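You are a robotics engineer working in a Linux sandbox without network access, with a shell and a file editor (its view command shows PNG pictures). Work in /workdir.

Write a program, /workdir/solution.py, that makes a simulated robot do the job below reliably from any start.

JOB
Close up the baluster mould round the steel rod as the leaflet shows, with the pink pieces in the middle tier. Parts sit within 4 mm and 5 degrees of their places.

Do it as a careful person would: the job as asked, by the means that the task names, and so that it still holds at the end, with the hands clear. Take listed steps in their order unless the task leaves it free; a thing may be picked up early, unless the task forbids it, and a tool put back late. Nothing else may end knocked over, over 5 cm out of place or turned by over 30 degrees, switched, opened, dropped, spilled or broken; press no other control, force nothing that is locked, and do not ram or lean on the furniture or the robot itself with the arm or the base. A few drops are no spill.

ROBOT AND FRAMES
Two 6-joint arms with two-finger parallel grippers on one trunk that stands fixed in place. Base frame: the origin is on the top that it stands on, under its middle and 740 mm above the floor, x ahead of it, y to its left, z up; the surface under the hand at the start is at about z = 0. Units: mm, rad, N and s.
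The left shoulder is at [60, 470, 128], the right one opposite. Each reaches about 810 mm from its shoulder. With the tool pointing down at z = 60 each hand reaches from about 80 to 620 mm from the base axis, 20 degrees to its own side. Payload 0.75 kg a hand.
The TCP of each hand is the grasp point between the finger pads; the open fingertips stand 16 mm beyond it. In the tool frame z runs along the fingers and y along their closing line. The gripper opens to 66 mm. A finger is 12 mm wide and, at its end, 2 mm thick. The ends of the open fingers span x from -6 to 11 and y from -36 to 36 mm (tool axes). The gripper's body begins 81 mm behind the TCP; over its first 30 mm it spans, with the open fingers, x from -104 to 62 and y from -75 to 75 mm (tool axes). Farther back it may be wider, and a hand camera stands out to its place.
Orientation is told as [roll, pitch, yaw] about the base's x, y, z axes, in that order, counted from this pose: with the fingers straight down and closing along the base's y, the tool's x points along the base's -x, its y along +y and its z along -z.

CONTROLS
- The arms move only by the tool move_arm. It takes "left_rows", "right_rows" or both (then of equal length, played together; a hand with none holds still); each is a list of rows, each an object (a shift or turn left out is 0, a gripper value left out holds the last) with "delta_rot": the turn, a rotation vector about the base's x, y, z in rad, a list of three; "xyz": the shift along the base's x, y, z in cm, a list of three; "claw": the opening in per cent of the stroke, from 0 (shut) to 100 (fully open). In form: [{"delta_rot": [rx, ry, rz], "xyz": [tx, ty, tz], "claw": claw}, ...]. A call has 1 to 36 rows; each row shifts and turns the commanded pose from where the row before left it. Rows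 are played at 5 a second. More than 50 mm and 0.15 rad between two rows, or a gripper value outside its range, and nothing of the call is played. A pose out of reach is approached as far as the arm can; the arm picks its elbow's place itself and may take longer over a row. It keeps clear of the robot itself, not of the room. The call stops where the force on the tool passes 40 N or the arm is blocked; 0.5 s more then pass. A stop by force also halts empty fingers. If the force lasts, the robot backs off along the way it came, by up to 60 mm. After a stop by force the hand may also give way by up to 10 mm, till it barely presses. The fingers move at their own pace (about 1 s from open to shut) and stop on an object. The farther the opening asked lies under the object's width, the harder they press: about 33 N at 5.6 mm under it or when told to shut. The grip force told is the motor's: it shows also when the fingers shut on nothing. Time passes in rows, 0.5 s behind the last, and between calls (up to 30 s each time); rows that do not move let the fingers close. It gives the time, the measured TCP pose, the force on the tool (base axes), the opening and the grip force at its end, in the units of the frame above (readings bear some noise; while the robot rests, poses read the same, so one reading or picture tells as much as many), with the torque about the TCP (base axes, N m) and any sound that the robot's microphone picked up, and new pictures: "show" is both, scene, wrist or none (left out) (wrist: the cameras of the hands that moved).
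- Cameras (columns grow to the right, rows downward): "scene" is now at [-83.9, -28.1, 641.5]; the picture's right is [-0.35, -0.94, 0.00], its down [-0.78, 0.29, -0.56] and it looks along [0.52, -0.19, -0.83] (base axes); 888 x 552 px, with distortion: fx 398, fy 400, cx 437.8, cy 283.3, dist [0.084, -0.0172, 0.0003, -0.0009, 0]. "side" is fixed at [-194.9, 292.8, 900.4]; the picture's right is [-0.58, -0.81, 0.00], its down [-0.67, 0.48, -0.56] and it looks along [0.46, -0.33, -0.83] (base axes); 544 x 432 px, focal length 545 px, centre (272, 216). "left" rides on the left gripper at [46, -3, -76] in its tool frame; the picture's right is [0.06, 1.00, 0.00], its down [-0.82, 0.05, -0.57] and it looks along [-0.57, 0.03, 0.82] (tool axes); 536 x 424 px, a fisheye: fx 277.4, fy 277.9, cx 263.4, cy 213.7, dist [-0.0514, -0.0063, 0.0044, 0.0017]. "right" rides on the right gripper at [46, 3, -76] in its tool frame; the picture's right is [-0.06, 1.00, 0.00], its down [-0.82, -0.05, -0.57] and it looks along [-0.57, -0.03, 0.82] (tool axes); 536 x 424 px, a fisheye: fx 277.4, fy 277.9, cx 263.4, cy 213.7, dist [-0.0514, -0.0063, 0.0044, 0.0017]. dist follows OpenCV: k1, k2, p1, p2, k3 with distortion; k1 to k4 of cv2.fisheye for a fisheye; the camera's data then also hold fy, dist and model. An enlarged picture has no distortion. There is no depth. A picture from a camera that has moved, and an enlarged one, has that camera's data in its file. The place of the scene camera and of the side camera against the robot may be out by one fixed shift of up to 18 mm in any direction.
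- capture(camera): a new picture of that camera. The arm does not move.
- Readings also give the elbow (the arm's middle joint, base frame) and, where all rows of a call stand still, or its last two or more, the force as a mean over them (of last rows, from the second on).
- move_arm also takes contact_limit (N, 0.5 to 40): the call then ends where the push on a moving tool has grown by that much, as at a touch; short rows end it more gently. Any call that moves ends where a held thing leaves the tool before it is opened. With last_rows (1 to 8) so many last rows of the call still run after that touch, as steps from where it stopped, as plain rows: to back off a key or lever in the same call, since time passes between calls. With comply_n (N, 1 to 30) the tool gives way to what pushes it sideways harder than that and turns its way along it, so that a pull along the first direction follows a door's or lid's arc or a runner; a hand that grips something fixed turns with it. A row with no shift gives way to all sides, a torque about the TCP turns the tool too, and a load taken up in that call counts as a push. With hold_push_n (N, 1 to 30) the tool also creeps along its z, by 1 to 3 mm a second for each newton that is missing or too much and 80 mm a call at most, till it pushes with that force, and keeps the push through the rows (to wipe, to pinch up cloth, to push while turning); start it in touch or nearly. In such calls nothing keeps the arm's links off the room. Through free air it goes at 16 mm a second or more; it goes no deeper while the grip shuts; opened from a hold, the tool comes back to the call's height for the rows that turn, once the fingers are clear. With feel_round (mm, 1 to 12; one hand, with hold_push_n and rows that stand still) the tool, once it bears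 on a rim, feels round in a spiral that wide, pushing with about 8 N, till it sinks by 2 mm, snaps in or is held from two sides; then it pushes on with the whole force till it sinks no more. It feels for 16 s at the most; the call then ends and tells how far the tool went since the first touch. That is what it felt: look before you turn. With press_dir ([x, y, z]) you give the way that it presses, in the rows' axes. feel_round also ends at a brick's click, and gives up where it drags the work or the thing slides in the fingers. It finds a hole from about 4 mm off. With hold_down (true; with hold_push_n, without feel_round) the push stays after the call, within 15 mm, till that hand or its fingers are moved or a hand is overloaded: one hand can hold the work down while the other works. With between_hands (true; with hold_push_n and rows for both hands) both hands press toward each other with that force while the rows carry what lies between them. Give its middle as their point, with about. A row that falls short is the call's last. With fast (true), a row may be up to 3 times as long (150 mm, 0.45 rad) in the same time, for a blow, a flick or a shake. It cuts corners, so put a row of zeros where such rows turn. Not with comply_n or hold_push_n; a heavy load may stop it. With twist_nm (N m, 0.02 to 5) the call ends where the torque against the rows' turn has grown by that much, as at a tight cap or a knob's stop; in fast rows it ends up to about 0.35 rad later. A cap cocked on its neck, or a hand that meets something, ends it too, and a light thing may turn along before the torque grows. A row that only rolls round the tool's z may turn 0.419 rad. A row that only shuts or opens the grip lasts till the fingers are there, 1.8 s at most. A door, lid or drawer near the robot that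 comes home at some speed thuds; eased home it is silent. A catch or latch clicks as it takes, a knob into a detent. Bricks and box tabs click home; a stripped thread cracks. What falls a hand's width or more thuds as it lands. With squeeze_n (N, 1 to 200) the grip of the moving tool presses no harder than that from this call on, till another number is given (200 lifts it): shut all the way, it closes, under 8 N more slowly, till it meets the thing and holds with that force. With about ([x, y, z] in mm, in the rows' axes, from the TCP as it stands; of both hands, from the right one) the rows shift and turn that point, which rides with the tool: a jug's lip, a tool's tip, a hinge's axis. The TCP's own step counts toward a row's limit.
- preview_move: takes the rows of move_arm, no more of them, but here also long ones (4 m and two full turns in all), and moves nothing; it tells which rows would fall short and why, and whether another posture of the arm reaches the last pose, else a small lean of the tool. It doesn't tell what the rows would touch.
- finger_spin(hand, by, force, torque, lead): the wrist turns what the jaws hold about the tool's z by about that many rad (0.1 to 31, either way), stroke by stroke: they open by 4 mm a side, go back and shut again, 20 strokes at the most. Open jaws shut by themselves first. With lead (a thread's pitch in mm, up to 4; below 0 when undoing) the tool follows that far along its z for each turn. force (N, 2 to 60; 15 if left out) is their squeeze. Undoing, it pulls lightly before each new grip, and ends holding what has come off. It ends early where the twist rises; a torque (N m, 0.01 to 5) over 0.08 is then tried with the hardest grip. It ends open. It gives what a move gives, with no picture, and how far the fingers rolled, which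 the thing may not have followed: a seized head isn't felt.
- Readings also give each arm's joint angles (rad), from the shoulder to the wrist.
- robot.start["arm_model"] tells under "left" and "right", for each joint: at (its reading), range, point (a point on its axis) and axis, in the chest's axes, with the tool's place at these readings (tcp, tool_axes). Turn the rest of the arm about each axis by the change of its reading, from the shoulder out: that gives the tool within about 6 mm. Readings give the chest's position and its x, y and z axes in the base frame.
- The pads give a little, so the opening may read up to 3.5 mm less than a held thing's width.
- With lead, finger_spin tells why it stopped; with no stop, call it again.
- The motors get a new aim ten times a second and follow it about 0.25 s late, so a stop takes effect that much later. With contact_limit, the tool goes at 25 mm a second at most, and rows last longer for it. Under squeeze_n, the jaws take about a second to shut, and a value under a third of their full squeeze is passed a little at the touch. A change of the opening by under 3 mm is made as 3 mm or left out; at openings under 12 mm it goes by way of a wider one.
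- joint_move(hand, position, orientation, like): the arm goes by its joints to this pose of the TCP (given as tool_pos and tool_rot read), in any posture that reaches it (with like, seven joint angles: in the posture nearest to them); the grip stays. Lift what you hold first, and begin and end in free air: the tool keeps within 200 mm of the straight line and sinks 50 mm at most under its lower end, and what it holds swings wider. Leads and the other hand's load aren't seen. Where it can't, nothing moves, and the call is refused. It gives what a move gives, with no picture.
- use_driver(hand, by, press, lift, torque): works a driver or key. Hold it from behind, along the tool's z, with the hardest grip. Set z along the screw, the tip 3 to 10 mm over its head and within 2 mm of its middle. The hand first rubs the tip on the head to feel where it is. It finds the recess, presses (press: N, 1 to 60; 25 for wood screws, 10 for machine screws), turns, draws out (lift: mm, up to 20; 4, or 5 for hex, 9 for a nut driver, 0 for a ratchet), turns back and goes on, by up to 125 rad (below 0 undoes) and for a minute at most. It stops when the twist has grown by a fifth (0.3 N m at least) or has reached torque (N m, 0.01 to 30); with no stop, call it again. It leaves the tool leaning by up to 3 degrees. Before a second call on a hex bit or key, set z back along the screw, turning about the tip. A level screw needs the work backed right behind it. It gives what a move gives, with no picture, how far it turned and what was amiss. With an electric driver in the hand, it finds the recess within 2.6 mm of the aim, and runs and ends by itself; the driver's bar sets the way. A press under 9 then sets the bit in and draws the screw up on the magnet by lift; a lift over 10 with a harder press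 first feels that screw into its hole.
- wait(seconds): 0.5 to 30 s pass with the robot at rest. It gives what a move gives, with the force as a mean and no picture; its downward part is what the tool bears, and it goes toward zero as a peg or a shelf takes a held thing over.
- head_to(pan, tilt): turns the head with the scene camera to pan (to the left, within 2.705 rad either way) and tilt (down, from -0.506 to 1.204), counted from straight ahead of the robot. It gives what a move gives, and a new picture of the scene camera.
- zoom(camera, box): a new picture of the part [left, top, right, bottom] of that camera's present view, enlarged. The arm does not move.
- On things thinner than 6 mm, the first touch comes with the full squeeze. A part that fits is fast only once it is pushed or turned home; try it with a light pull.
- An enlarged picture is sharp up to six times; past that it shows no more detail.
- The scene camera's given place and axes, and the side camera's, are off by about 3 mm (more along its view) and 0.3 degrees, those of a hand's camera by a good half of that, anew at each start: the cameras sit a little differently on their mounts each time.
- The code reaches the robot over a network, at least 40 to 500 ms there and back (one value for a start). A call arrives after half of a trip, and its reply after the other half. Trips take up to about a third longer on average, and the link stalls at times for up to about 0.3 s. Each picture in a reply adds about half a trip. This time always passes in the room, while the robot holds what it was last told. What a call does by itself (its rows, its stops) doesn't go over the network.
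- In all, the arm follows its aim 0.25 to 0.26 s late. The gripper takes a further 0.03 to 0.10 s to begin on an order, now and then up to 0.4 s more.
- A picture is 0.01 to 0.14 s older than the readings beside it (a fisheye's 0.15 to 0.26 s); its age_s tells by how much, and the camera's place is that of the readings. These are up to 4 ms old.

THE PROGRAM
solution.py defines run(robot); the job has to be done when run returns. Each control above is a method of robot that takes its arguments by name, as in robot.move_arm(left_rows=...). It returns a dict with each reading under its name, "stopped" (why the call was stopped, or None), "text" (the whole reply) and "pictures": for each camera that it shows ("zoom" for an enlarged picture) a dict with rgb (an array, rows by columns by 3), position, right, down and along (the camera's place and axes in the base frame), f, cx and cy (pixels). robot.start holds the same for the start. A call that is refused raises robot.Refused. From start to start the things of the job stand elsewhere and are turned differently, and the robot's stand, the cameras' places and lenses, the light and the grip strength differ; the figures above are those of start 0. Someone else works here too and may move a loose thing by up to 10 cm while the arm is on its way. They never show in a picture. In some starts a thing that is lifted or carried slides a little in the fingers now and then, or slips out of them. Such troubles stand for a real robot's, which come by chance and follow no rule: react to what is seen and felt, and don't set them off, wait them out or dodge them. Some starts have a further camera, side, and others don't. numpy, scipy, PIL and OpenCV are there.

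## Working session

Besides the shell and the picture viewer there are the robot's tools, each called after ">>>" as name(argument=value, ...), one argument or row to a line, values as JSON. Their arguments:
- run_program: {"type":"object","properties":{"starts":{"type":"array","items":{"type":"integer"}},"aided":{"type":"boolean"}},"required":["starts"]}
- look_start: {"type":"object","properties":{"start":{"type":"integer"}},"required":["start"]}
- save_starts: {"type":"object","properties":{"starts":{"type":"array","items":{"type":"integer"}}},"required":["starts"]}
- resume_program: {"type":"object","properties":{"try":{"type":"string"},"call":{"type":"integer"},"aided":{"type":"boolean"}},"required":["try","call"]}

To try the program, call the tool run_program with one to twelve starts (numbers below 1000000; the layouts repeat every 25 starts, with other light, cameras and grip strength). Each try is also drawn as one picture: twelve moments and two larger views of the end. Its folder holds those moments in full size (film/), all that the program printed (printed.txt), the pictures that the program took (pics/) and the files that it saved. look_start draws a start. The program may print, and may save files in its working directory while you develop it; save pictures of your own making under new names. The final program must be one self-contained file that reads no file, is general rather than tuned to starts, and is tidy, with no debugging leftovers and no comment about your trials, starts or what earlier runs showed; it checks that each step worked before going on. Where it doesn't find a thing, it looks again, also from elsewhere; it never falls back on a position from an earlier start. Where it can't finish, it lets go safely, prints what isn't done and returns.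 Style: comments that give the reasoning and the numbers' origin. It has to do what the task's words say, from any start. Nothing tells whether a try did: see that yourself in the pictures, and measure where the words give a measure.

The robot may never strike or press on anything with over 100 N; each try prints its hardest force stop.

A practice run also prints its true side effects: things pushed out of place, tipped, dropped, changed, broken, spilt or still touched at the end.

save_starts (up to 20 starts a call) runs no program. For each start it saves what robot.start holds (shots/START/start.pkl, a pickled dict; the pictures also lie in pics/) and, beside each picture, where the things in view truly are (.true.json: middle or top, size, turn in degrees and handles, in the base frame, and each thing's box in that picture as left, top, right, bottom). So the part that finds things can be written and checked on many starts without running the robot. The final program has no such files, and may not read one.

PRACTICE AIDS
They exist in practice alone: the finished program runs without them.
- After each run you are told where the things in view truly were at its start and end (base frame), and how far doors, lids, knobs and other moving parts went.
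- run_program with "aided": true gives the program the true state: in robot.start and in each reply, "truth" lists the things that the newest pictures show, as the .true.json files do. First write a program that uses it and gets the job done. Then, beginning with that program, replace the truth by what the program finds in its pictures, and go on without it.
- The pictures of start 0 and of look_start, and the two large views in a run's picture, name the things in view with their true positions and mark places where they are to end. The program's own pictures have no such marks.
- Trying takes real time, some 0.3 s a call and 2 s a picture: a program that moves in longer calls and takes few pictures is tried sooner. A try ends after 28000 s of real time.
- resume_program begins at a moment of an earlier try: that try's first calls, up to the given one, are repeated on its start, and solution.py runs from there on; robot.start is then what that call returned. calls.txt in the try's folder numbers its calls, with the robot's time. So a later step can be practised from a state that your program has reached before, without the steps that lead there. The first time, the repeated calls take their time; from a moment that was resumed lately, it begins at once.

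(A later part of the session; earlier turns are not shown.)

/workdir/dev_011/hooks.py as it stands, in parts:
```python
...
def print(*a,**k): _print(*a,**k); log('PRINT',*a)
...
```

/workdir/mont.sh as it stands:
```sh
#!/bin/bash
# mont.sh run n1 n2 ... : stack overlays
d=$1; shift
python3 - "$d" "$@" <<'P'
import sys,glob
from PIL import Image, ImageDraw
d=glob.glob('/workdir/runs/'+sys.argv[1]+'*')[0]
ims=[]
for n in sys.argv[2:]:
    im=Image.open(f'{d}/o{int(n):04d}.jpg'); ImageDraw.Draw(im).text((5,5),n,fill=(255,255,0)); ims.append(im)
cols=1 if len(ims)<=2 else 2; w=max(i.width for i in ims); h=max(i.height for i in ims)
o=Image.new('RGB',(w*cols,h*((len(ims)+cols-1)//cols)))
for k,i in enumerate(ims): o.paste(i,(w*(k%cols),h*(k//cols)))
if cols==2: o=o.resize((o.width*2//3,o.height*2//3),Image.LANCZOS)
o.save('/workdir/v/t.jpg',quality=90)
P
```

View /workdir/runs/011_start1/film.png

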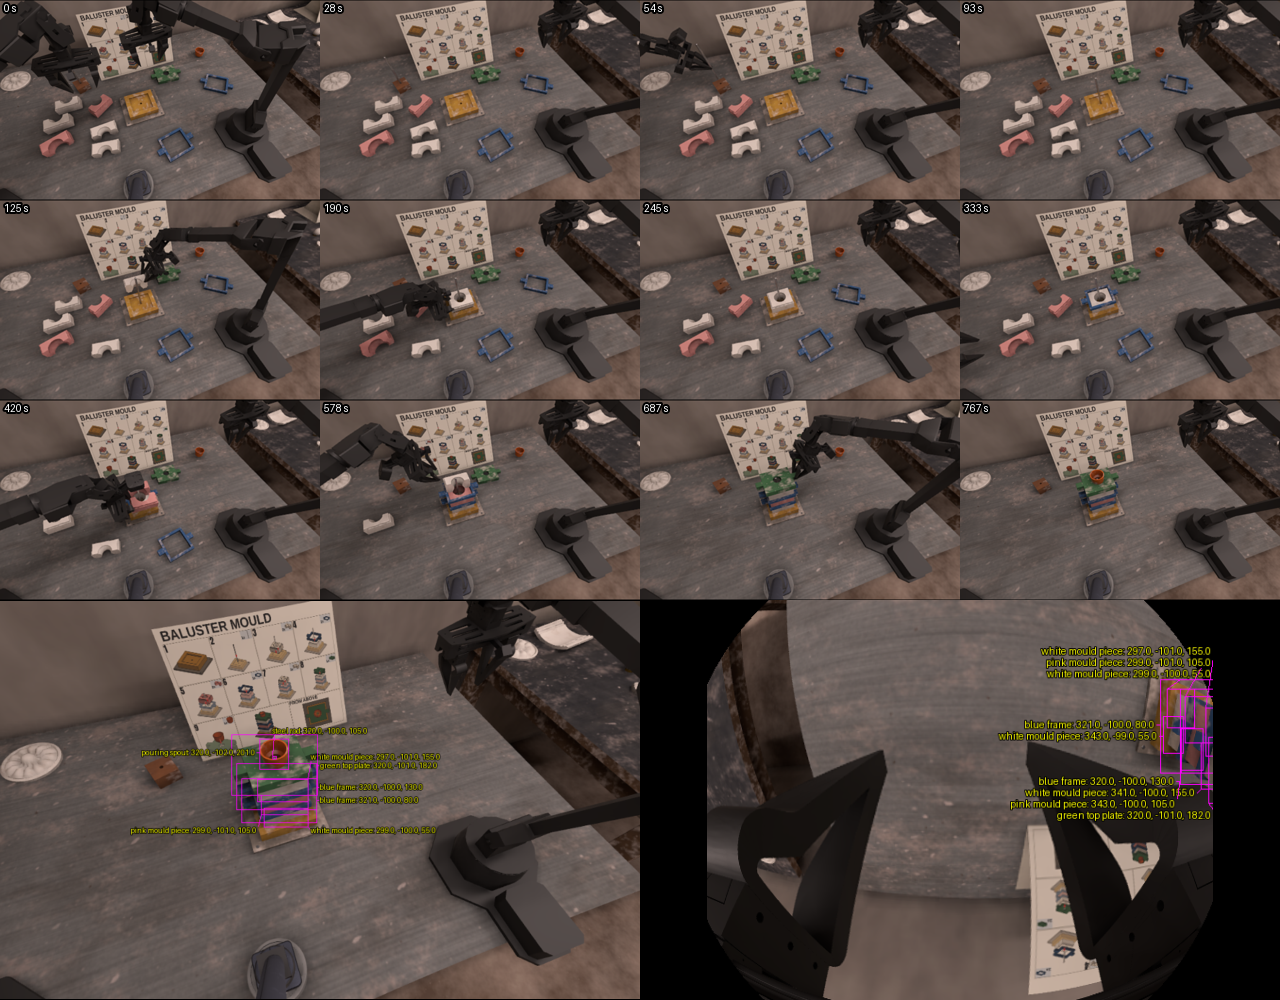

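>>> run_program(
  starts=[0,2,3,5,6,7,9,11,12],
)

```text
start 0: the program ran to its end; ended at 639 s after 344 calls; force stops 0; side effects: none; picture: runs/012_start0/film.png
truly, at the start (base frame, mm): steel rod middle [453.0, 178.0, 101.0], turned -101.0 degrees; white mould piece middle [126.0, -15.0, 25.0], turned -124.0 degrees; white mould piece middle [362.0, 252.0, 25.0], turned 79.0 degrees; blue frame middle [97.0, -261.0, 8.0], turned -132.0 degrees; pink mould piece middle [173.0, 273.0, 25.0], turned -91.0 degrees; pink mould piece middle [339.0, 100.0, 25.0], turned 127.0 degrees; blue frame middle [214.0, -545.0, 8.0], turned -95.0 degrees; white mould piece middle [227.0, 89.0, 25.0], turned -92.0 degrees; white mould piece middle [267.0, 248.0, 25.0], turned 95.0 degrees; green top plate middle [391.0, -278.0, 10.0], turned 15.0 degrees; pouring spout middle [346.0, -411.0, 19.0], turned 145.0 degrees; rod holder middle [453.0, 178.0, 18.0], turned -101.0 degrees; leaflet middle [615.0, -53.0, 133.0], turned -88.0 degrees
truly, at the end (base frame, mm): steel rod middle [272.0, -102.0, 105.0], turned -114.0 degrees; white mould piece middle [293.0, -100.0, 55.0], turned -90.0 degrees; white mould piece middle [249.0, -100.0, 55.0], turned 90.0 degrees; blue frame middle [97.0, -261.0, 8.0], turned -132.0 degrees; pink mould piece middle [294.0, -100.0, 105.0], turned -90.0 degrees; pink mould piece middle [249.0, -101.0, 105.0], turned 91.0 degrees; blue frame middle [272.0, -100.0, 80.0], turned -90.0 degrees; white mould piece middle [227.0, 89.0, 25.0], turned -92.0 degrees; white mould piece middle [267.0, 248.0, 25.0], turned 95.0 degrees; green top plate middle [391.0, -278.0, 10.0], turned 15.0 degrees; pouring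 spout middle [346.0, -411.0, 19.0], turned 145.0 degrees; rod holder middle [448.0, 179.0, 18.0], turned -101.0 degrees; drying plaster roundel middle [630.0, 450.0, 13.0], turned -90.0 degrees
upper frame: something holds the right arm back
upper frame: something holds the right arm back
upper frame: something holds the right arm back
upper frame: the right arm fell short of its goal
upper frame: the right arm fell short of its goal
upper frame: the right arm fell short of its goal
upper frame: the right arm fell short of its goal
not done: the right arm fell short of its goal
left 5 calls 344 real 1139 cpu 77

start 2: the program ran to its end; ended at 741 s after 439 calls; force stops 0; side effects: none; picture: runs/012_start2/film.png
truly, at the start (base frame, mm): steel rod middle [497.0, 216.0, 101.0], turned -53.0 degrees; white mould piece middle [135.0, 11.0, 25.0], turned -101.0 degrees; white mould piece middle [393.0, 199.0, 25.0], turned 95.0 degrees; blue frame middle [123.0, -159.0, 8.0], turned -65.0 degrees; pink mould piece middle [175.0, 170.0, 25.0], turned -121.0 degrees; pink mould piece middle [511.0, -27.0, 25.0], turned 83.0 degrees; blue frame middle [313.0, -425.0, 8.0], turned -143.0 degrees; white mould piece middle [272.0, 84.0, 25.0], turned -82.0 degrees; white mould piece middle [303.0, 260.0, 25.0], turned 95.0 degrees; green top plate middle [477.0, -232.0, 10.0], turned -97.0 degrees; pouring spout middle [602.0, -394.0, 19.0], turned -37.0 degrees; rod holder middle [497.0, 216.0, 18.0], turned -53.0 degrees; leaflet middle [660.0, -123.0, 133.0], turned -88.0 degrees
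truly, at the end (base frame, mm): steel rod middle [321.0, -102.0, 105.0], turned -61.0 degrees; white mould piece middle [342.0, -100.0, 155.0], turned -90.0 degrees; white mould piece middle [299.0, -100.0, 55.0], turned 90.0 degrees; blue frame middle [320.0, -100.0, 80.0], turned -90.0 degrees; pink mould piece middle [342.0, -100.0, 105.0], turned -89.0 degrees; pink mould piece middle [298.0, -100.0, 105.0], turned 90.0 degrees; blue frame middle [320.0, -100.0, 130.0], turned 90.0 degrees; white mould piece middle [343.0, -100.0, 55.0], turned -90.0 degrees; white mould piece middle [298.0, -100.0, 155.0], turned 90.0 degrees; green top plate middle [319.0, -100.0, 182.0], turned -90.0 degrees; pouring spout middle [319.0, -101.0, 201.0], turned 24.0 degrees; rod holder middle [500.0, 214.0, 18.0], turned -53.0 degrees
left 0 calls 439 real 1557 cpu 91

start 3: the program ran to its end; ended at 949 s after 552 calls; force stops 0; side effects: none; picture: runs/012_start3/film.png
truly, at the start (base frame, mm): steel rod middle [508.0, 132.0, 101.0], turned -99.0 degrees; white mould piece middle [107.0, -35.0, 25.0], turned -117.0 degrees; white mould piece middle [404.0, 202.0, 25.0], turned 60.0 degrees; blue frame middle [128.0, -229.0, 8.0], turned -121.0 degrees; pink mould piece middle [113.0, 227.0, 25.0], turned -108.0 degrees; pink mould piece middle [352.0, 63.0, 25.0], turned 78.0 degrees; blue frame middle [371.0, -465.0, 8.0], turned -66.0 degrees; white mould piece middle [190.0, 89.0, 25.0], turned -105.0 degrees; white mould piece middle [309.0, 245.0, 25.0], turned 83.0 degrees; green top plate middle [459.0, -196.0, 10.0], turned -103.0 degrees; pouring spout middle [612.0, -468.0, 19.0], turned -38.0 degrees; rod holder middle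 [508.0, 132.0, 18.0], turned -99.0 degrees; leaflet middle [664.0, -128.0, 133.0], turned -87.0 degrees
truly, at the end (base frame, mm): steel rod middle [320.0, -100.0, 105.0], turned -119.0 degrees; white mould piece middle [342.0, -100.0, 55.0], turned -90.0 degrees; white mould piece middle [299.0, -100.0, 55.0], turned 90.0 degrees; blue frame middle [321.0, -99.0, 130.0], turned -89.0 degrees; pink mould piece middle [343.0, -99.0, 105.0], turned -90.0 degrees; pink mould piece middle [299.0, -99.0, 105.0], turned 90.0 degrees; blue frame middle [321.0, -99.0, 80.0], turned -90.0 degrees; white mould piece middle [343.0, -99.0, 155.0], turned -90.0 degrees; white mould piece middle [299.0, -99.0, 155.0], turned 90.0 degrees; green top plate middle [320.0, -100.0, 182.0], turned -89.0 degrees; pouring spout middle [319.0, -100.0, 201.0], turned 50.0 degrees
near half of tier 3: the white half isn't seen in the fingers
near half of tier 3: the white half isn't seen in the fingers
near half of tier 3: the white half isn't seen in the fingers
near half of tier 3: the white half isn't seen in the fingers
top plate: the top plate isn't where it should be
left 0 calls 552 real 1911 cpu 123

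start 5: the program ran to its end; ended at 824 s after 424 calls; force stops 0; side effects: none; picture: runs/012_start5/film.png
truly, at the start (base frame, mm): steel rod middle [501.0, 258.0, 101.0], turned -68.0 degrees; white mould piece middle [166.0, 153.0, 25.0], turned -102.0 degrees; white mould piece middle [398.0, 342.0, 25.0], turned 78.0 degrees; blue frame middle [488.0, -39.0, 8.0], turned 89.0 degrees; pink mould piece middle [173.0, 301.0, 25.0], turned -101.0 degrees; pink mould piece middle [449.0, 145.0, 25.0], turned 89.0 degrees; blue frame middle [260.0, -379.0, 8.0], turned -90.0 degrees; white mould piece middle [322.0, 202.0, 25.0], turned -88.0 degrees; white mould piece middle [316.0, 376.0, 25.0], turned 100.0 degrees; green top plate middle [447.0, -276.0, 10.0], turned -31.0 degrees; pouring spout middle [428.0, -415.0, 19.0], turned -145.0 degrees; rod holder middle [501.0, 258.0, 18.0], turned -68.0 degrees; leaflet middle [662.0, 49.0, 133.0], turned -89.0 degrees
truly, at the end (base frame, mm): steel rod middle [320.0, 0.0, 105.0], turned -90.0 degrees; white mould piece middle [341.0, 1.0, 155.0], turned -89.0 degrees; white mould piece middle [298.0, 0.0, 55.0], turned 90.0 degrees; blue frame middle [320.0, 1.0, 80.0], turned 90.0 degrees; pink mould piece middle [298.0, 1.0, 105.0], turned 91.0 degrees; pink mould piece middle [342.0, 2.0, 105.0], turned -89.0 degrees; blue frame middle [320.0, 1.0, 130.0], turned -89.0 degrees; white mould piece middle [342.0, 1.0, 55.0], turned -90.0 degrees; white mould piece middle [297.0, 1.0, 155.0], turned 91.0 degrees; green top plate middle [319.0, 1.0, 182.0], turned -89.0 degrees; pouring spout middle [319.0, 1.0, 201.0], turned -173.0 degrees; rod holder middle [500.0,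 259.0, 18.0], turned -69.0 degrees
left 0 calls 424 real 1688 cpu 102

start 6: the program ran to its end; ended at 725 s after 448 calls; force stops 0; side effects: none; picture: runs/012_start6/film.png
truly, at the start (base frame, mm): steel rod middle [504.0, 141.0, 101.0], turned -100.0 degrees; white mould piece middle [186.0, -25.0, 25.0], turned -86.0 degrees; white mould piece middle [398.0, 254.0, 25.0], turned 113.0 degrees; blue frame middle [97.0, -212.0, 8.0], turned -66.0 degrees; pink mould piece middle [116.0, 159.0, 25.0], turned -107.0 degrees; pink mould piece middle [509.0, 15.0, 25.0], turned 99.0 degrees; blue frame middle [246.0, -441.0, 8.0], turned -175.0 degrees; white mould piece middle [259.0, 103.0, 25.0], turned -117.0 degrees; white mould piece middle [316.0, 254.0, 25.0], turned 87.0 degrees; green top plate middle [436.0, -271.0, 10.0], turned -175.0 degrees; pouring spout middle [362.0, -555.0, 19.0], turned 155.0 degrees; rod holder middle [504.0, 141.0, 18.0], turned -100.0 degrees; leaflet middle [663.0, -11.0, 133.0], turned -90.0 degrees
truly, at the end (base frame, mm): steel rod middle [319.0, -98.0, 105.0], turned -120.0 degrees; white mould piece middle [342.0, -100.0, 55.0], turned -89.0 degrees; white mould piece middle [298.0, -100.0, 155.0], turned 91.0 degrees; blue frame middle [319.0, -100.0, 130.0], turned -89.0 degrees; pink mould piece middle [342.0, -99.0, 105.0], turned -89.0 degrees; pink mould piece middle [298.0, -100.0, 105.0], turned 91.0 degrees; blue frame middle [321.0, -100.0, 80.0], turned 91.0 degrees; white mould piece middle [342.0, -100.0, 155.0], turned -89.0 degrees; white mould piece middle [298.0, -101.0, 55.0], turned 91.0 degrees; green top plate middle [319.0, -101.0, 182.0], turned -89.0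 degrees; pouring spout middle [318.0, -101.0, 201.0], turned 156.0 degrees
left 0 calls 448 real 1588 cpu 90

start 7: the program ran to its end; ended at 1175 s after 594 calls; force stops 0; side effects: none; picture: runs/012_start7/film.png
truly, at the start (base frame, mm): steel rod middle [515.0, 188.0, 101.0], turned -113.0 degrees; white mould piece middle [186.0, 6.0, 25.0], turned -97.0 degrees; white mould piece middle [419.0, 203.0, 25.0], turned 95.0 degrees; blue frame middle [93.0, -231.0, 8.0], turned -70.0 degrees; pink mould piece middle [113.0, 232.0, 25.0], turned -77.0 degrees; pink mould piece middle [391.0, 74.0, 25.0], turned 97.0 degrees; blue frame middle [257.0, -457.0, 8.0], turned 121.0 degrees; white mould piece middle [307.0, 94.0, 25.0], turned -66.0 degrees; white mould piece middle [310.0, 242.0, 25.0], turned 91.0 degrees; green top plate middle [550.0, -457.0, 10.0], turned 179.0 degrees; pouring spout middle [397.0, -595.0, 19.0], turned 123.0 degrees; rod holder middle [515.0, 188.0, 18.0], turned -113.0 degrees; leaflet middle [623.0, -91.0, 133.0], turned -95.0 degrees
truly, at the end (base frame, mm): steel rod middle [320.0, -100.0, 105.0], turned -119.0 degrees; white mould piece middle [342.0, -100.0, 55.0], turned -90.0 degrees; white mould piece middle [298.0, -100.0, 55.0], turned 90.0 degrees; blue frame middle [319.0, -99.0, 130.0], turned -89.0 degrees; pink mould piece middle [342.0, -99.0, 105.0], turned -89.0 degrees; pink mould piece middle [298.0, -100.0, 105.0], turned 91.0 degrees; blue frame middle [320.0, -100.0, 80.0], turned 91.0 degrees; white mould piece middle [340.0, -100.0, 155.0], turned -89.0 degrees; white mould piece middle [296.0, -100.0, 155.0], turned 91.0 degrees; green top plate middle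 [318.0, -101.0, 182.0], turned -90.0 degrees; pouring spout middle [318.0, -101.0, 201.0], turned 154.0 degrees; rod holder middle [517.0, 188.0, 18.0], turned -113.0 degrees
far half of tier 1: the white half isn't where it should be
far half of tier 2: it left the fingers
far half of tier 2: the right arm finds no clear way
far half of tier 2: the right arm finds no clear way
left 0 calls 594 real 2262 cpu 130

start 9: the program ran to its end; ended at 829 s after 442 calls; force stops 0; side effects: none; picture: runs/012_start9/film.png
truly, at the start (base frame, mm): steel rod middle [548.0, 171.0, 101.0], turned -77.0 degrees; white mould piece middle [140.0, 17.0, 25.0], turned -122.0 degrees; white mould piece middle [427.0, 197.0, 25.0], turned 89.0 degrees; blue frame middle [129.0, -151.0, 8.0], turned 18.0 degrees; pink mould piece middle [109.0, 208.0, 25.0], turned -82.0 degrees; pink mould piece middle [454.0, -3.0, 25.0], turned 118.0 degrees; blue frame middle [264.0, -339.0, 8.0], turned -156.0 degrees; white mould piece middle [255.0, 111.0, 25.0], turned -89.0 degrees; white mould piece middle [302.0, 237.0, 25.0], turned 100.0 degrees; green top plate middle [458.0, -303.0, 10.0], turned -90.0 degrees; pouring spout middle [526.0, -563.0, 19.0], turned 113.0 degrees; rod holder middle [548.0, 171.0, 18.0], turned -77.0 degrees; leaflet middle [658.0, -173.0, 133.0], turned -92.0 degrees
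truly, at the end (base frame, mm): steel rod middle [321.0, -103.0, 105.0], turned -88.0 degrees; white mould piece middle [343.0, -99.0, 55.0], turned -90.0 degrees; white mould piece middle [299.0, -99.0, 55.0], turned 90.0 degrees; blue frame middle [322.0, -100.0, 130.0], turned 91.0 degrees; pink mould piece middle [344.0, -100.0, 105.0], turned -89.0 degrees; pink mould piece middle [299.0, -100.0, 105.0], turned 91.0 degrees; blue frame middle [321.0, -100.0, 80.0], turned 90.0 degrees; white mould piece middle [343.0, -101.0, 155.0], turned -89.0 degrees; white mould piece middle [299.0, -101.0, 155.0], turned 91.0 degrees; green top plate middle [321.0, -101.0, 182.0], turned -89.0 degrees; pouring spout middle [320.0, -102.0, 201.0], turned 144.0 degrees
left 0 calls 442 real 1685 cpu 99

start 11: the program ran to its end; ended at 859 s after 471 calls; force stops 0; side effects: none; picture: runs/012_start11/film.png
truly, at the start (base frame, mm): steel rod middle [541.0, 308.0, 101.0], turned -71.0 degrees; white mould piece middle [178.0, 94.0, 25.0], turned -113.0 degrees; white mould piece middle [408.0, 321.0, 25.0], turned 102.0 degrees; blue frame middle [158.0, -98.0, 8.0], turned -88.0 degrees; pink mould piece middle [148.0, 242.0, 25.0], turned -55.0 degrees; pink mould piece middle [457.0, 196.0, 25.0], turned 117.0 degrees; blue frame middle [233.0, -320.0, 8.0], turned 35.0 degrees; white mould piece middle [307.0, 203.0, 25.0], turned -76.0 degrees; white mould piece middle [313.0, 343.0, 25.0], turned 95.0 degrees; green top plate middle [437.0, -191.0, 10.0], turned 107.0 degrees; pouring spout middle [589.0, -347.0, 19.0], turned -180.0 degrees; rod holder middle [541.0, 308.0, 18.0], turned -71.0 degrees; leaflet middle [657.0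, 39.0, 133.0], turned -91.0 degrees
truly, at the end (base frame, mm): steel rod middle [320.0, 0.0, 105.0], turned -118.0 degrees; white mould piece middle [342.0, 1.0, 55.0], turned -90.0 degrees; white mould piece middle [298.0, 0.0, 55.0], turned 90.0 degrees; blue frame middle [320.0, 0.0, 130.0], turned -89.0 degrees; pink mould piece middle [343.0, 0.0, 105.0], turned -89.0 degrees; pink mould piece middle [299.0, -1.0, 105.0], turned 91.0 degrees; blue frame middle [321.0, 0.0, 80.0], turned -89.0 degrees; white mould piece middle [342.0, 0.0, 155.0], turned -90.0 degrees; white mould piece middle [298.0, 0.0, 155.0], turned 90.0 degrees; green top plate middle [319.0, -1.0, 182.0], turned 90.0 degrees; pouring spout middle [319.0, -1.0, 201.0], turned -120.0 degrees; rod holder middle [538.0, 308.0, 18.0], turned -71.0 degrees
far half of tier 1: the white half isn't where it should be
left 0 calls 471 real 1783 cpu 102

start 12: the program ran to its end; ended at 766 s after 458 calls; force stops 0; side effects: none; picture: runs/012_start12/film.png
truly, at the start (base frame, mm): steel rod middle [519.0, 301.0, 101.0], turned -57.0 degrees; white mould piece middle [183.0, 202.0, 25.0], turned -80.0 degrees; white mould piece middle [388.0, 396.0, 25.0], turned 86.0 degrees; blue frame middle [237.0, -109.0, 8.0], turned 177.0 degrees; pink mould piece middle [162.0, 327.0, 25.0], turned -59.0 degrees; pink mould piece middle [415.0, 271.0, 25.0], turned 77.0 degrees; blue frame middle [125.0, -277.0, 8.0], turned 35.0 degrees; white mould piece middle [312.0, 234.0, 25.0], turned -106.0 degrees; white mould piece middle [305.0, 399.0, 25.0], turned 90.0 degrees; green top plate middle [423.0, -130.0, 10.0], turned 94.0 degrees; pouring spout middle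 [550.0, -304.0, 19.0], turned -155.0 degrees; rod holder middle [519.0, 301.0, 18.0], turned -57.0 degrees; leaflet middle [627.0, 14.0, 133.0], turned -86.0 degrees
truly, at the end (base frame, mm): steel rod middle [320.0, 50.0, 105.0], turned -90.0 degrees; white mould piece middle [343.0, 51.0, 155.0], turned -90.0 degrees; white mould piece middle [298.0, 50.0, 55.0], turned 91.0 degrees; blue frame middle [321.0, 50.0, 80.0], turned 91.0 degrees; pink mould piece middle [300.0, 50.0, 105.0], turned 91.0 degrees; pink mould piece middle [344.0, 50.0, 105.0], turned -89.0 degrees; blue frame middle [321.0, 50.0, 130.0], turned -90.0 degrees; white mould piece middle [342.0, 50.0, 55.0], turned -89.0 degrees; white mould piece middle [300.0, 51.0, 155.0], turned 90.0 degrees; green top plate middle [321.0, 51.0, 182.0], turned 91.0 degrees; pouring spout middle [320.0, 50.0, 201.0], turned 175.0 degrees; rod holder middle [519.0, 301.0, 18.0], turned -57.0 degrees
lower frame: the frame isn't where it should be
left 0 calls 458 real 1661 cpu 100
```

```bash
cd /workdir && grep -n "PICK" runs/012_start0/log.txt | tail -2 | cut -c1-150; awk '/PLACED near half of tier 2/{f=1} f' runs/012_start0/log.txt | grep -v STOCK | cut -c1-200 | head -30; python3 - <<'E'
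exec(open('/workdir/dev/idlib.txt').read())
for k,name,args,rep,cmds in recs('runs/012_start0/rec.pkl')[-22:-12]:
    print(k,len(args.get('right_rows',[])),rep['right_tool_pos'],rep['right_joint angles'],rep['text'][:230].split('time_s')[0])
E
```

```text
177:[331 t599] PICK frame right lean0d cost2.1 [  84.  -259.1   -0.1] r[  -0.1    0.2 -132.3] entry (0, 0, np.float64(110.0))
181:[341 t618] PICK frame right lean0d cost2.1 [  84.  -259.1   -0.1] r[  -0.1    0.2 -132.3] entry (0, 0, np.float64(110.0))
[277 t506] PLACED near half of tier 2 [ 1.7 -0.9 -0.2] [0.1 0.1 1.2]
[283 t516]   travel left miss [-0.8  0.1  1.8] q [0.01, -0.16, 1.57, -0.01, 1.71, 0.01]
[283 t516] PICK frame right lean0d cost2.1 [  84.  -259.1   -0.1] r[  -0.1    0.2 -132.3] entry (0, 0, np.float64(110.0))
[284 t523]   travel right miss [-2.4  2.8  1.2] q [1.57, -0.36, 2.34, 0.06, 1.18, 0.72]
[286 t524]   see x11 2.6s m0.82 83/417 85/469 74/93 86/283 dh [-7.6  9.   1.3  1.7  2.4  1.7] off[-10.   11.2  77.2   0.9   2.8   1.6] moved[-0.1  0.  -0. ]
[287 t529]   move 1 [0.6 0.2]
[289 t530]   see x1 0.2s m0.81 86/333 83/403 73/91 85/252 dh [-0.2  0.2 -0.1 -0.1  0.1  0.1] off[-0.2  0.3 31.5 -0.1 -0.1  0.3] moved[-0.   0.1 -0. ]
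[290 t533] PRINT upper frame: something holds the right arm back
[291 t540]   travel right miss [15.7 -3.2  4.7] q [-0.01, -0.1, 1.51, -0.01, 1.73, -0.01]
[292 t540]   there? rod holder False 0.33/180
[300 t540] PICK frame right lean0d cost2.1 [  83.9 -259.1    0.1] r[  -0.1    0.2 -132.3] entry (0, 0, np.float64(110.0))
[301 t553]   travel right miss [ -1.8 -11.6   0. ] q [1.58, -0.45, 2.4, 0.0, 1.22, 0.78]
[303 t554]   see x11 2.4s m0.82 82/408 88/500 73/93 85/289 dh [-0.  -0.2  0.3  0.   0.1 -0.1] off[ -1.6 -12.1  75.4   0.    0.1  -0. ] moved[0. 0. 0.]
[305 t561]   move 2 [2.5 0.5]
[307 t562]   see x1 0.2s m0.81 85/339 84/432 69/89 86/290 dh [ 0.2  0.2 -0.2 -0.  -0.   0.1] off[ 0.7 -2.5 30.9 -0.4  0.1  0.1] moved[-0.  0. -0.]
[308 t564] PRINT upper frame: something holds the right arm back
[309 t572]   travel right miss [40.9 -1.  -8. ] q [0.0, -0.01, 1.47, -0.01, 1.7, 0.0]
[317 t572] PICK frame right lean0d cost2.1 [  83.9 -259.     0.1] r[  -0.1    0.2 -132.3] entry (0, 0, np.float64(110.0))
[318 t583]   travel right miss [  0.2 -13.    8.4] q [1.57, -0.48, 2.39, 0.0, 1.25, 0.77]
[320 t584]   see x11 2.5s m0.82 81/414 88/500 70/93 86/290 dh [-0.  -0.1  0.3 -0.  -0.1 -0. ] off[  0.1 -13.5  83.8   0.9   0.1  -0.4] moved[ 0.1 -0.1  0. ]
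[321 t589] PRINT upper frame: something holds the right arm back
[322 t596] PRINT upper frame: the right arm fell short of its goal
[323 t599]   travel right miss [15.8 -1.6  2.9] q [0.0, -0.11, 1.53, -0.01, 1.7, 0.0]
[331 t599] PICK frame right lean0d cost2.1 [  84.  -259.1   -0.1] r[  -0.1    0.2 -132.3] entry (0, 0, np.float64(110.0))
[332 t610] PRINT upper frame: the right arm fell short of its goal
[333 t618]   travel right miss [ 47.4   0.2 -25.2] q [0.01, -0.01, 1.52, -0.02, 1.62, 0.01]
[341 t618] PICK frame right lean0d cost2.1 [  84.  -259.1   -0.1] r[  -0.1    0.2 -132.3] entry (0, 0, np.float64(110.0))
[342 t629] PRINT upper frame: the right arm fell short of its goal
[343 t636] PRINT upper frame: the right arm fell short of its goal
[343 t636] PRINT not done: the right arm fell short of its goal
285 1 [49.3, -306.9, 95.2] [1.573, -0.559, 0.0, 2.539, 0.056, 1.18, 0.717] 
287 6 [59.2, -317.7, 49.8] [1.573, -0.483, 0.0, 2.665, 0.003, 0.995, 0.763] 
288 1 [59.3, -317.9, 49.7] [1.573, -0.483, 0.0, 2.665, 0.002, 0.995, 0.763] 
290 7 [59.7, -317.2, 43.9] [1.571, -0.466, 0.0, 2.677, 0.002, 0.962, 0.763] 
291 33 [326.9, -473.1, 280.6] [-0.007, -0.291, 0.0, 1.702, -0.007, 1.731, -0.014] 
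301 31 [57.6, -330.1, 93.2] [1.581, -0.642, 0.0, 2.594, 0.005, 1.223, 0.775] 
302 1 [57.9, -330.1, 93.2] [1.581, -0.642, 0.0, 2.594, 0.003, 1.223, 0.775] 
304 6 [59.7, -320.6, 56.2] [1.569, -0.522, 0.0, 2.663, 0.002, 1.026, 0.763] 
305 4 [60.1, -320.4, 49.2] [1.569, -0.487, 0.0, 2.67, 0.003, 1.0, 0.759] 
306 1 [60.0, -320.6, 49.1] [1.569, -0.487, 0.0, 2.67, 0.003, 1.0, 0.759] 
```

View /workdir/runs/012_start0/film.png

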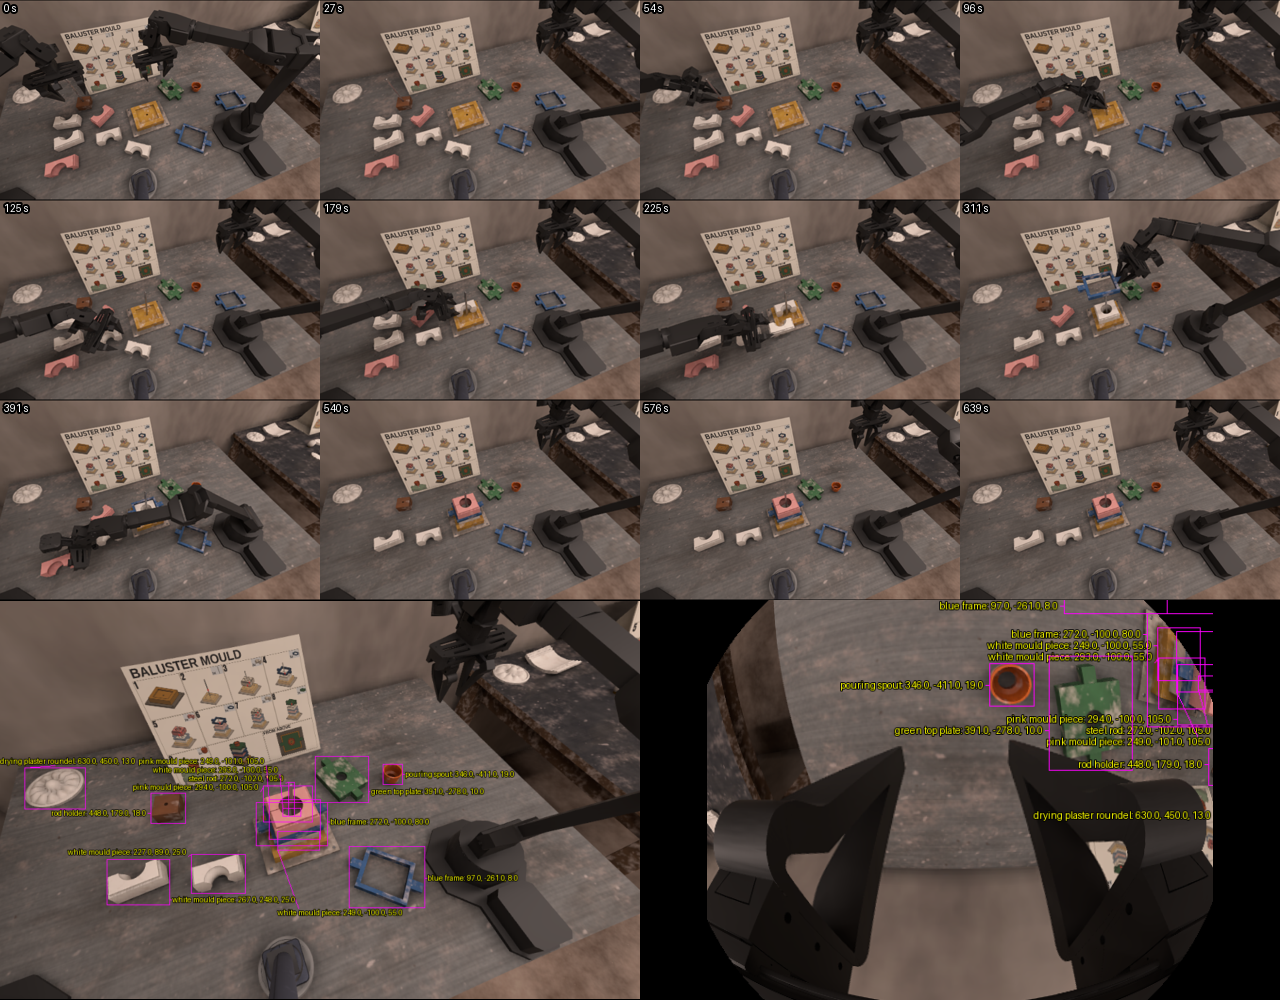

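```bash
cd /workdir && python3 - <<'E'
exec(open('/workdir/dev/idlib.txt').read())
R={r[0]:r for r in recs('runs/012_start0/rec.pkl')}
for k in (287,290,291,321,322,332):
    rep=R[k][3]; print(k,rep['stopped'],'|',rep['text'][:420].replace('\n',' / '))
print(list(R[290][3].keys()))
import collections
for run in sorted(glob.glob('runs/01[12]*')):
    c=collections.Counter()
    for k,name,args,rep,cmds in recs(run+'/rec.pkl'):
        import re
        c[re.sub(r'[\d.]+','#',rep['text'].split('\n')[0])[:150]]+=1
    print(run,dict(c))
E
```

```text
287 None | time_s: 529.4 / left_tool_pos: [310.1, 470.3, 278.3] / left_tool_rot: [-0.007, -0.019, -0.002] / left_ft_force: [0.8, -0.1, 0.1] / left_torque: [0.02, -0.11, 0.05] / left_opening: 48.3 / left_finger_force: 0.0 / left_joint angles: [-0.007, -0.36, 0.0, 1.768, 0.007, 1.714, -0.009] / left_elbow: [10.1, 469.9, 430.1] / right_tool_pos: [59.2, -317.7, 49.8] / right_tool_rot: [-0.021, 0.024, 0.808] / right_ft_force: [1.3, 4.7, 1.5] / right_torque
290 None | time_s: 532.6 / left_tool_pos: [310.1, 470.3, 278.4] / left_tool_rot: [-0.007, -0.019, -0.002] / left_ft_force: [1.9, 0.2, -0.1] / left_torque: [-0.01, -0.08, 0.06] / left_opening: 48.3 / left_finger_force: 0.2 / left_joint angles: [-0.007, -0.36, 0.0, 1.768, 0.007, 1.714, -0.009] / left_elbow: [10.1, 469.9, 430.1] / right_tool_pos: [59.7, -317.2, 43.9] / right_tool_rot: [-0.021, 0.023, 0.808] / right_ft_force: [-0.5, -0.2, 8.5] / right_tor
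291 None | time_s: 540.4 / left_tool_pos: [310.0, 470.4, 278.6] / left_tool_rot: [-0.007, -0.019, -0.002] / left_ft_force: [0.6, 1.0, -1.6] / left_torque: [-0.05, -0.14, -0.04] / left_opening: 48.3 / left_finger_force: 0.0 / left_joint angles: [-0.007, -0.36, 0.0, 1.768, 0.007, 1.714, -0.009] / left_elbow: [10.1, 469.9, 430.1] / right_tool_pos: [326.9, -473.1, 280.6] / right_tool_rot: [-0.007, 0.0, 0.005] / right_ft_force: [2.4, 1.4, -1.6] / right_tor
321 None | time_s: 589.0 / left_tool_pos: [309.7, 469.8, 279.3] / left_tool_rot: [-0.002, -0.019, -0.001] / left_ft_force: [-0.3, 0.8, 0.0] / left_torque: [-0.01, 0.01, -0.01] / left_opening: 48.3 / left_finger_force: 0.0 / left_joint angles: [-0.002, -0.36, 0.0, 1.766, 0.002, 1.717, -0.005] / left_elbow: [10.1, 469.9, 430.1] / right_tool_pos: [59.2, -334.8, 83.7] / right_tool_rot: [-0.01, 0.016, 0.799] / right_ft_force: [1.5, -1.7, 8.2] / right_torqu
322 None | time_s: 596.4 / left_tool_pos: [309.7, 469.8, 279.3] / left_tool_rot: [-0.002, -0.019, -0.001] / left_ft_force: [-0.5, 0.2, 0.0] / left_torque: [0.01, -0.01, -0.02] / left_opening: 48.3 / left_finger_force: 0.1 / left_joint angles: [-0.002, -0.36, 0.0, 1.766, 0.002, 1.717, -0.003] / left_elbow: [10.1, 469.9, 430.1] / right_tool_pos: [363.2, -471.3, 257.0] / right_tool_rot: [-0.022, 0.003, -0.002] / right_ft_force: [-2.2, -0.7, -7.3] / right
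332 None | time_s: 610.2 / left_tool_pos: [309.7, 469.8, 279.3] / left_tool_rot: [-0.002, -0.019, -0.001] / left_ft_force: [0.8, -0.3, 0.7] / left_torque: [0.0, -0.03, -0.02] / left_opening: 48.3 / left_finger_force: 0.0 / left_joint angles: [-0.002, -0.36, 0.0, 1.766, 0.002, 1.717, -0.003] / left_elbow: [10.1, 469.9, 430.1] / right_tool_pos: [59.2, -354.3, 107.3] / right_tool_rot: [-0.014, 0.033, 0.798] / right_ft_force: [2.0, 4.0, 5.6] / right_torqu
['stopped', 'text', 'time_s', 'left_tool_pos', 'left_tool_rot', 'left_ft_force', 'left_torque', 'left_opening', 'left_finger_force', 'left_joint angles', 'left_elbow', 'right_tool_pos', 'right_tool_rot', 'right_ft_force', 'right_torque', 'right_opening', 'right_finger_force', 'right_joint angles', 'right_elbow', 'right hand out of reach, approached as far as the arm can', "right joints allow a turn about the tool's z of", 'chest position', 'chest axes', 'head pan, tilt']
runs/011_start1 {'time_s: #': 286}
runs/011_start10 {'time_s: #': 285}
runs/011_start4 {'time_s: #': 300}
runs/011_start8 {'time_s: #': 270}
runs/012_start0 {'time_s: #': 185}
runs/012_start11 {'time_s: #': 283}
runs/012_start12 {'time_s: #': 272}
runs/012_start2 {'time_s: #': 270}
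runs/012_start3 {'time_s: #': 339}
runs/012_start5 {'time_s: #': 253}
runs/012_start6 {'time_s: #': 273}
runs/012_start7 {'time_s: #': 365}
runs/012_start9 {'time_s: #': 269}
```

```bash
cd /workdir && awk '/PLACED far half of tier 3/{f=1} /PLACED near half of tier 3/{f=0} f' runs/012_start3/log.txt | grep -v STOCK | cut -c1-190 | head -48
```

```text
[347 t562] PLACED far half of tier 3 [0.  1.6 0.8] [0.3 0.2 0.6]
[350 t562] PICK white half left lean28u cost1.4 [319.8 246.8   2.2] r[ 0.3 -0.5 83.4] entry (45, 48, 38)
[351 t569]   travel left miss [ 1.9 -1.3  2.5] q [-0.21, -0.01, 2.06, -0.54, 1.05, -1.41]
[353 t570]   see x11 1.7s m0.83 78/283 88/419 92/87 0/0 dh [-3.  -6.6  5.4 -1.2 -1.3  1.1] off[ 3.6 27.  73.4 -1.1 -2.3  1.3] moved[-0.5 -0.5 -0. ]
[354 t574]   move 1 [2.5 0.5]
[356 t574]   see x1 0.1s m0.77 69/229 87/419 0/0 0/0 dh [ 1.3 -0.3  1.1  1.  -0.1 -0. ] off[ 1.8 16.3 28.2  1.1  0.2  0.3] moved[-0.1 -0.  -0. ]
[358 t578]   move 2 [1.4 0.3]
[360 t579]   see x1 0.1s m0.84 81/210 89/409 0/0 0/0 dh [ 0.7  2.3 -1.  -1.1  0.3  0.2] off[-0.4  1.9 -0.5 -1.2  0.2 -0.1] moved[-0. -0. -0.]
[361 t581]   grip 43.5
[362 t584]   move 1 [1.2 0.4]
[364 t585]   see x1 0.1s m0.81 80/205 86/395 dh [-0.5 -0.3  0.2 -0.5  0.2 -0.2] in[ 2.2 -1.3 -0.6  0.1  1.7 -0.5]
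[364 t585] PLACE near half of tier 3
[365 t591]   travel left miss [-3.1  2.3 -4.9] q [-1.21, 0.35, 1.34, 0.01, 0.93, -2.73]
[367 t592]   see x4 1.7s m0.66 56/182 30/314 85/161 80/225 80/222 89/163 46/20 0/0 dh [ 3.3  7.1 -6.6  2.2  1.7 -0.7] in[ 1.8 -5.5 -3.7 19.6  1.  -0.2] OFF[-40.4  55.4  31.3][  1.7 -17.2  -1
[367 t592] PRINT near half of tier 3: the white half isn't seen in the fingers
[368 t601]   travel left miss [3.  1.4 2.2] q [0.0, -0.15, 1.56, 0.0, 1.71, 0.0]
[373 t601] PLACE near half of tier 3
[374 t610]   travel left miss [-0.6 -0.1 -2.6] q [-1.21, 0.36, 1.32, 0.02, 0.94, -2.73]
[376 t611]   see x4 1.8s m0.66 61/228 26/334 83/144 83/220 78/225 88/185 43/10 0/0 dh [ 2.6  7.2 -6.8  2.1  1.3 -0.6] in[ 2.7 -6.  -3.3 19.8  3.3 -0.4] OFF[-37.3  54.4  31.2][  4.1 -18.   -0
[376 t611] PRINT near half of tier 3: the white half isn't seen in the fingers
[377 t621]   travel left miss [ 1.7 -0.1  0.1] q [-0.0, -0.15, 1.57, 0.0, 1.71, -0.0]
[383 t628]   travel left miss [-0.8 -0.6 -1. ] q [-0.3, 0.11, 2.08, -0.58, 0.95, -1.4]
[385 t629]   see x3 0.8s m0.77 70/212 86/400 dh [-0.3 -0.  -0.4 -0.5  0.   0.1] in[ 3.3 -1.1 -1.6 -0.   5.9 -0.3]
[387 t633]   move 2 [0.3 0.2]
[390 t637]   grip 52.5
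[391 t640]   move 1 [3.2 0.6]
[391 t640] PICK white half left lean28u cost1.1 [320.8 246.6   3.1] r[ 0.5 -0.5 84.4] entry (45, 48, 38)
[392 t643]   travel left miss [-0.4 -0.6  0.3] q [-0.21, 0.02, 2.05, -0.5, 1.07, -1.43]
[394 t644]   see x11 1.6s m0.80 70/250 87/419 91/38 0/0 dh [-1.  -0.9  0.3  0.7  0.   0.1] off[ 0.9 32.7 66.9  0.8 -0.  -0.4] moved[2.  0.3 0.3]
[395 t648]   move 1 [0.5 0.3]
[397 t649]   see x1 0.1s m0.80 76/235 88/419 0/0 0/0 dh [ 0.8  0.5  0.  -0.1 -0.   0. ] off[ 1.9 15.8 28.2 -0.3  0.2 -0.2] moved[ 0.1 -0.  -0. ]
[399 t653]   move 2 [0.4 0.3]
[401 t654]   see x1 0.1s m0.85 84/192 90/407 0/0 0/0 dh [ 0.8  0.7 -0.1 -0.   0.1  0.1] off[ 1.2  0.8 -0.3  0.1  0.   0.4] moved[-0. -0.  0.]
[402 t656]   grip 43.5
[403 t658]   move 1 [2.8 0.3]
[405 t659]   see x1 0.1s m0.81 83/186 84/420 dh [-0.6 -0.3 -0.4 -0.2  0.2 -0.2] in[ 0.5 -1.  -0.7 -0.1 -0.1  0.2]
[405 t659] PLACE near half of tier 3
[406 t665]   travel left miss [-6.9 -0.7  3. ] q [-1.24, 0.37, 1.29, 0.05, 0.99, -2.77]
[408 t666]   see x4 1.9s m0.62 60/212 51/315 58/135 83/202 49/232 86/175 37/11 0/0 dh [  9.    6.1 -10.5   2.8   1.1  -1.2] in[ 1.  -3.4 -7.  19.1  1.7  0.2] OFF[-38.   52.4  36.8][  4.5 -17
[410 t672]   move 2 [2.1 0.2]
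[411 t674]   move 1 [1.7 0.2]
[413 t675]   see x4 1.8s m0.60 60/219 20/304 78/42 47/196 86/174 88/148 71/16 87/21 dh [-5.9 -1.5  5.9 -0.6 -0.7  0.3] in[  0.9  -0.8 -10.3  17.6   2.    0.3] OFF[-7.3 -2.6 21.7][-0.2  0.7  
[413 t675] PRINT near half of tier 3: the white half isn't seen in the fingers
[414 t686]   travel left miss [-0.4  0.3  1.1] q [-0.0, -0.16, 1.58, 0.0, 1.71, -0.0]
[419 t686] PLACE near half of tier 3
[420 t694]   travel left miss [ 0.3  2.5 -0.5] q [-1.1, 0.41, 1.23, -0.33, 1.07, -2.62]
[422 t695]   see x4 1.7s m0.65 63/231 20/312 78/182 83/176 82/209 88/194 49/100 78/65 dh [-6.5 -2.6  6.6 -0.3 -0.5  0.8] in[ 1.  -4.7 -4.1 17.4  3.   0.5] OFF[-56.4  45.7  39.5][1.6 1.8 0.4]
[422 t695] PRINT near half of tier 3: the white half isn't seen in the fingers
```

```bash
cd /workdir && ./mont.sh 012_start3 364 367 && awk '/PLACED far half of tier 3/{f=1} /PLACED near half of tier 3/{f=0} f' runs/012_start3/log.txt | grep -v STOCK | cut -c1-210 | tail -24 | grep -v "move\|grip"
```

```text
[437 t725] PICK white half left lean28d cost2.3 [321.5 246.2   3.3] r[ 0.6 -0.6 85. ] entry (0, 48, 38)
[438 t732]   travel left miss [0.7 0.3 0.8] q [-0.08, -0.09, 2.25, -0.83, 0.91, 2.08]
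[453 t752]   see x1 0.1s m0.78 73/283 87/432 dh [-0.2 -0.2 -0.5 -0.2  0.  -0.3] in[ 1.3 -1.5  0.3  0.1  0.1 -0.3]
[453 t752] PLACE near half of tier 3
[454 t760]   travel left miss [-2.  -0.4  1.7] q [-1.26, 0.53, 1.05, 0.06, 1.05, 0.36]
[456 t761]   see x4 2.1s m0.78 76/282 91/337 89/184 85/40 81/203 78/76 63/140 66/129 dh [ 3.3  6.  -6.7  2.4  0.4 -0.4] in[ 1.2 -1.6  0.3  0.   0.1 -0.3] OFF[-47.7   7.6  30.8][ 2.7  0.3 -0.7] n[0.1 0. ] n[-0.1
[460 t768]   see x1 0.4s m0.79 75/282 88/337 73/165 81/213 88/148 78/116 62/83 94/61 dh [-0.2 -0.  -0.4 -0.3 -0.1  0. ] in[ 1.1 -1.6  0.2 -0.1  0.1 -0.2] OFF[-2.6  0.7 13.3][-0.2  0.1 -0.4] n[-0.   0.1] n[0. 0.
[461 t774]   wrig 2.0 aim [-0. -0.  5.] got [-1.2  0.4  1. ] [ 0.3  0.3 -0.2] F [-1.  0. -2.]
[462 t779]   wrig 1.2 aim [-0.2 -0.5 -2.5] got [-1.4 -1.3  1.5] [-0.4  0.1 -0.1] F [-4. 12. -4.]
[464 t780]   see x1 0.3s m0.78 77/276 92/341 68/159 82/169 89/128 77/116 69/84 58/61 dh [ 0.1  0.4 -0.1 -0.1 -0.1 -0. ] in[ 1.4 -1.5  0.  -0.1  0.1 -0.2] OFF[-0.  -0.9  2. ][-0.6 -0.2 -0.4] n[-0.5 -0.8] n[ 1.  
[469 t787]   see x11 3.2s m0.75 71/357 82/423 78/182 73/144 77/127 dh [ 2.  -0.5 -0.   0.2  0.8 -0.7] REST[-0.5  0.1  0.9][0.3 0.1 0.1]
```

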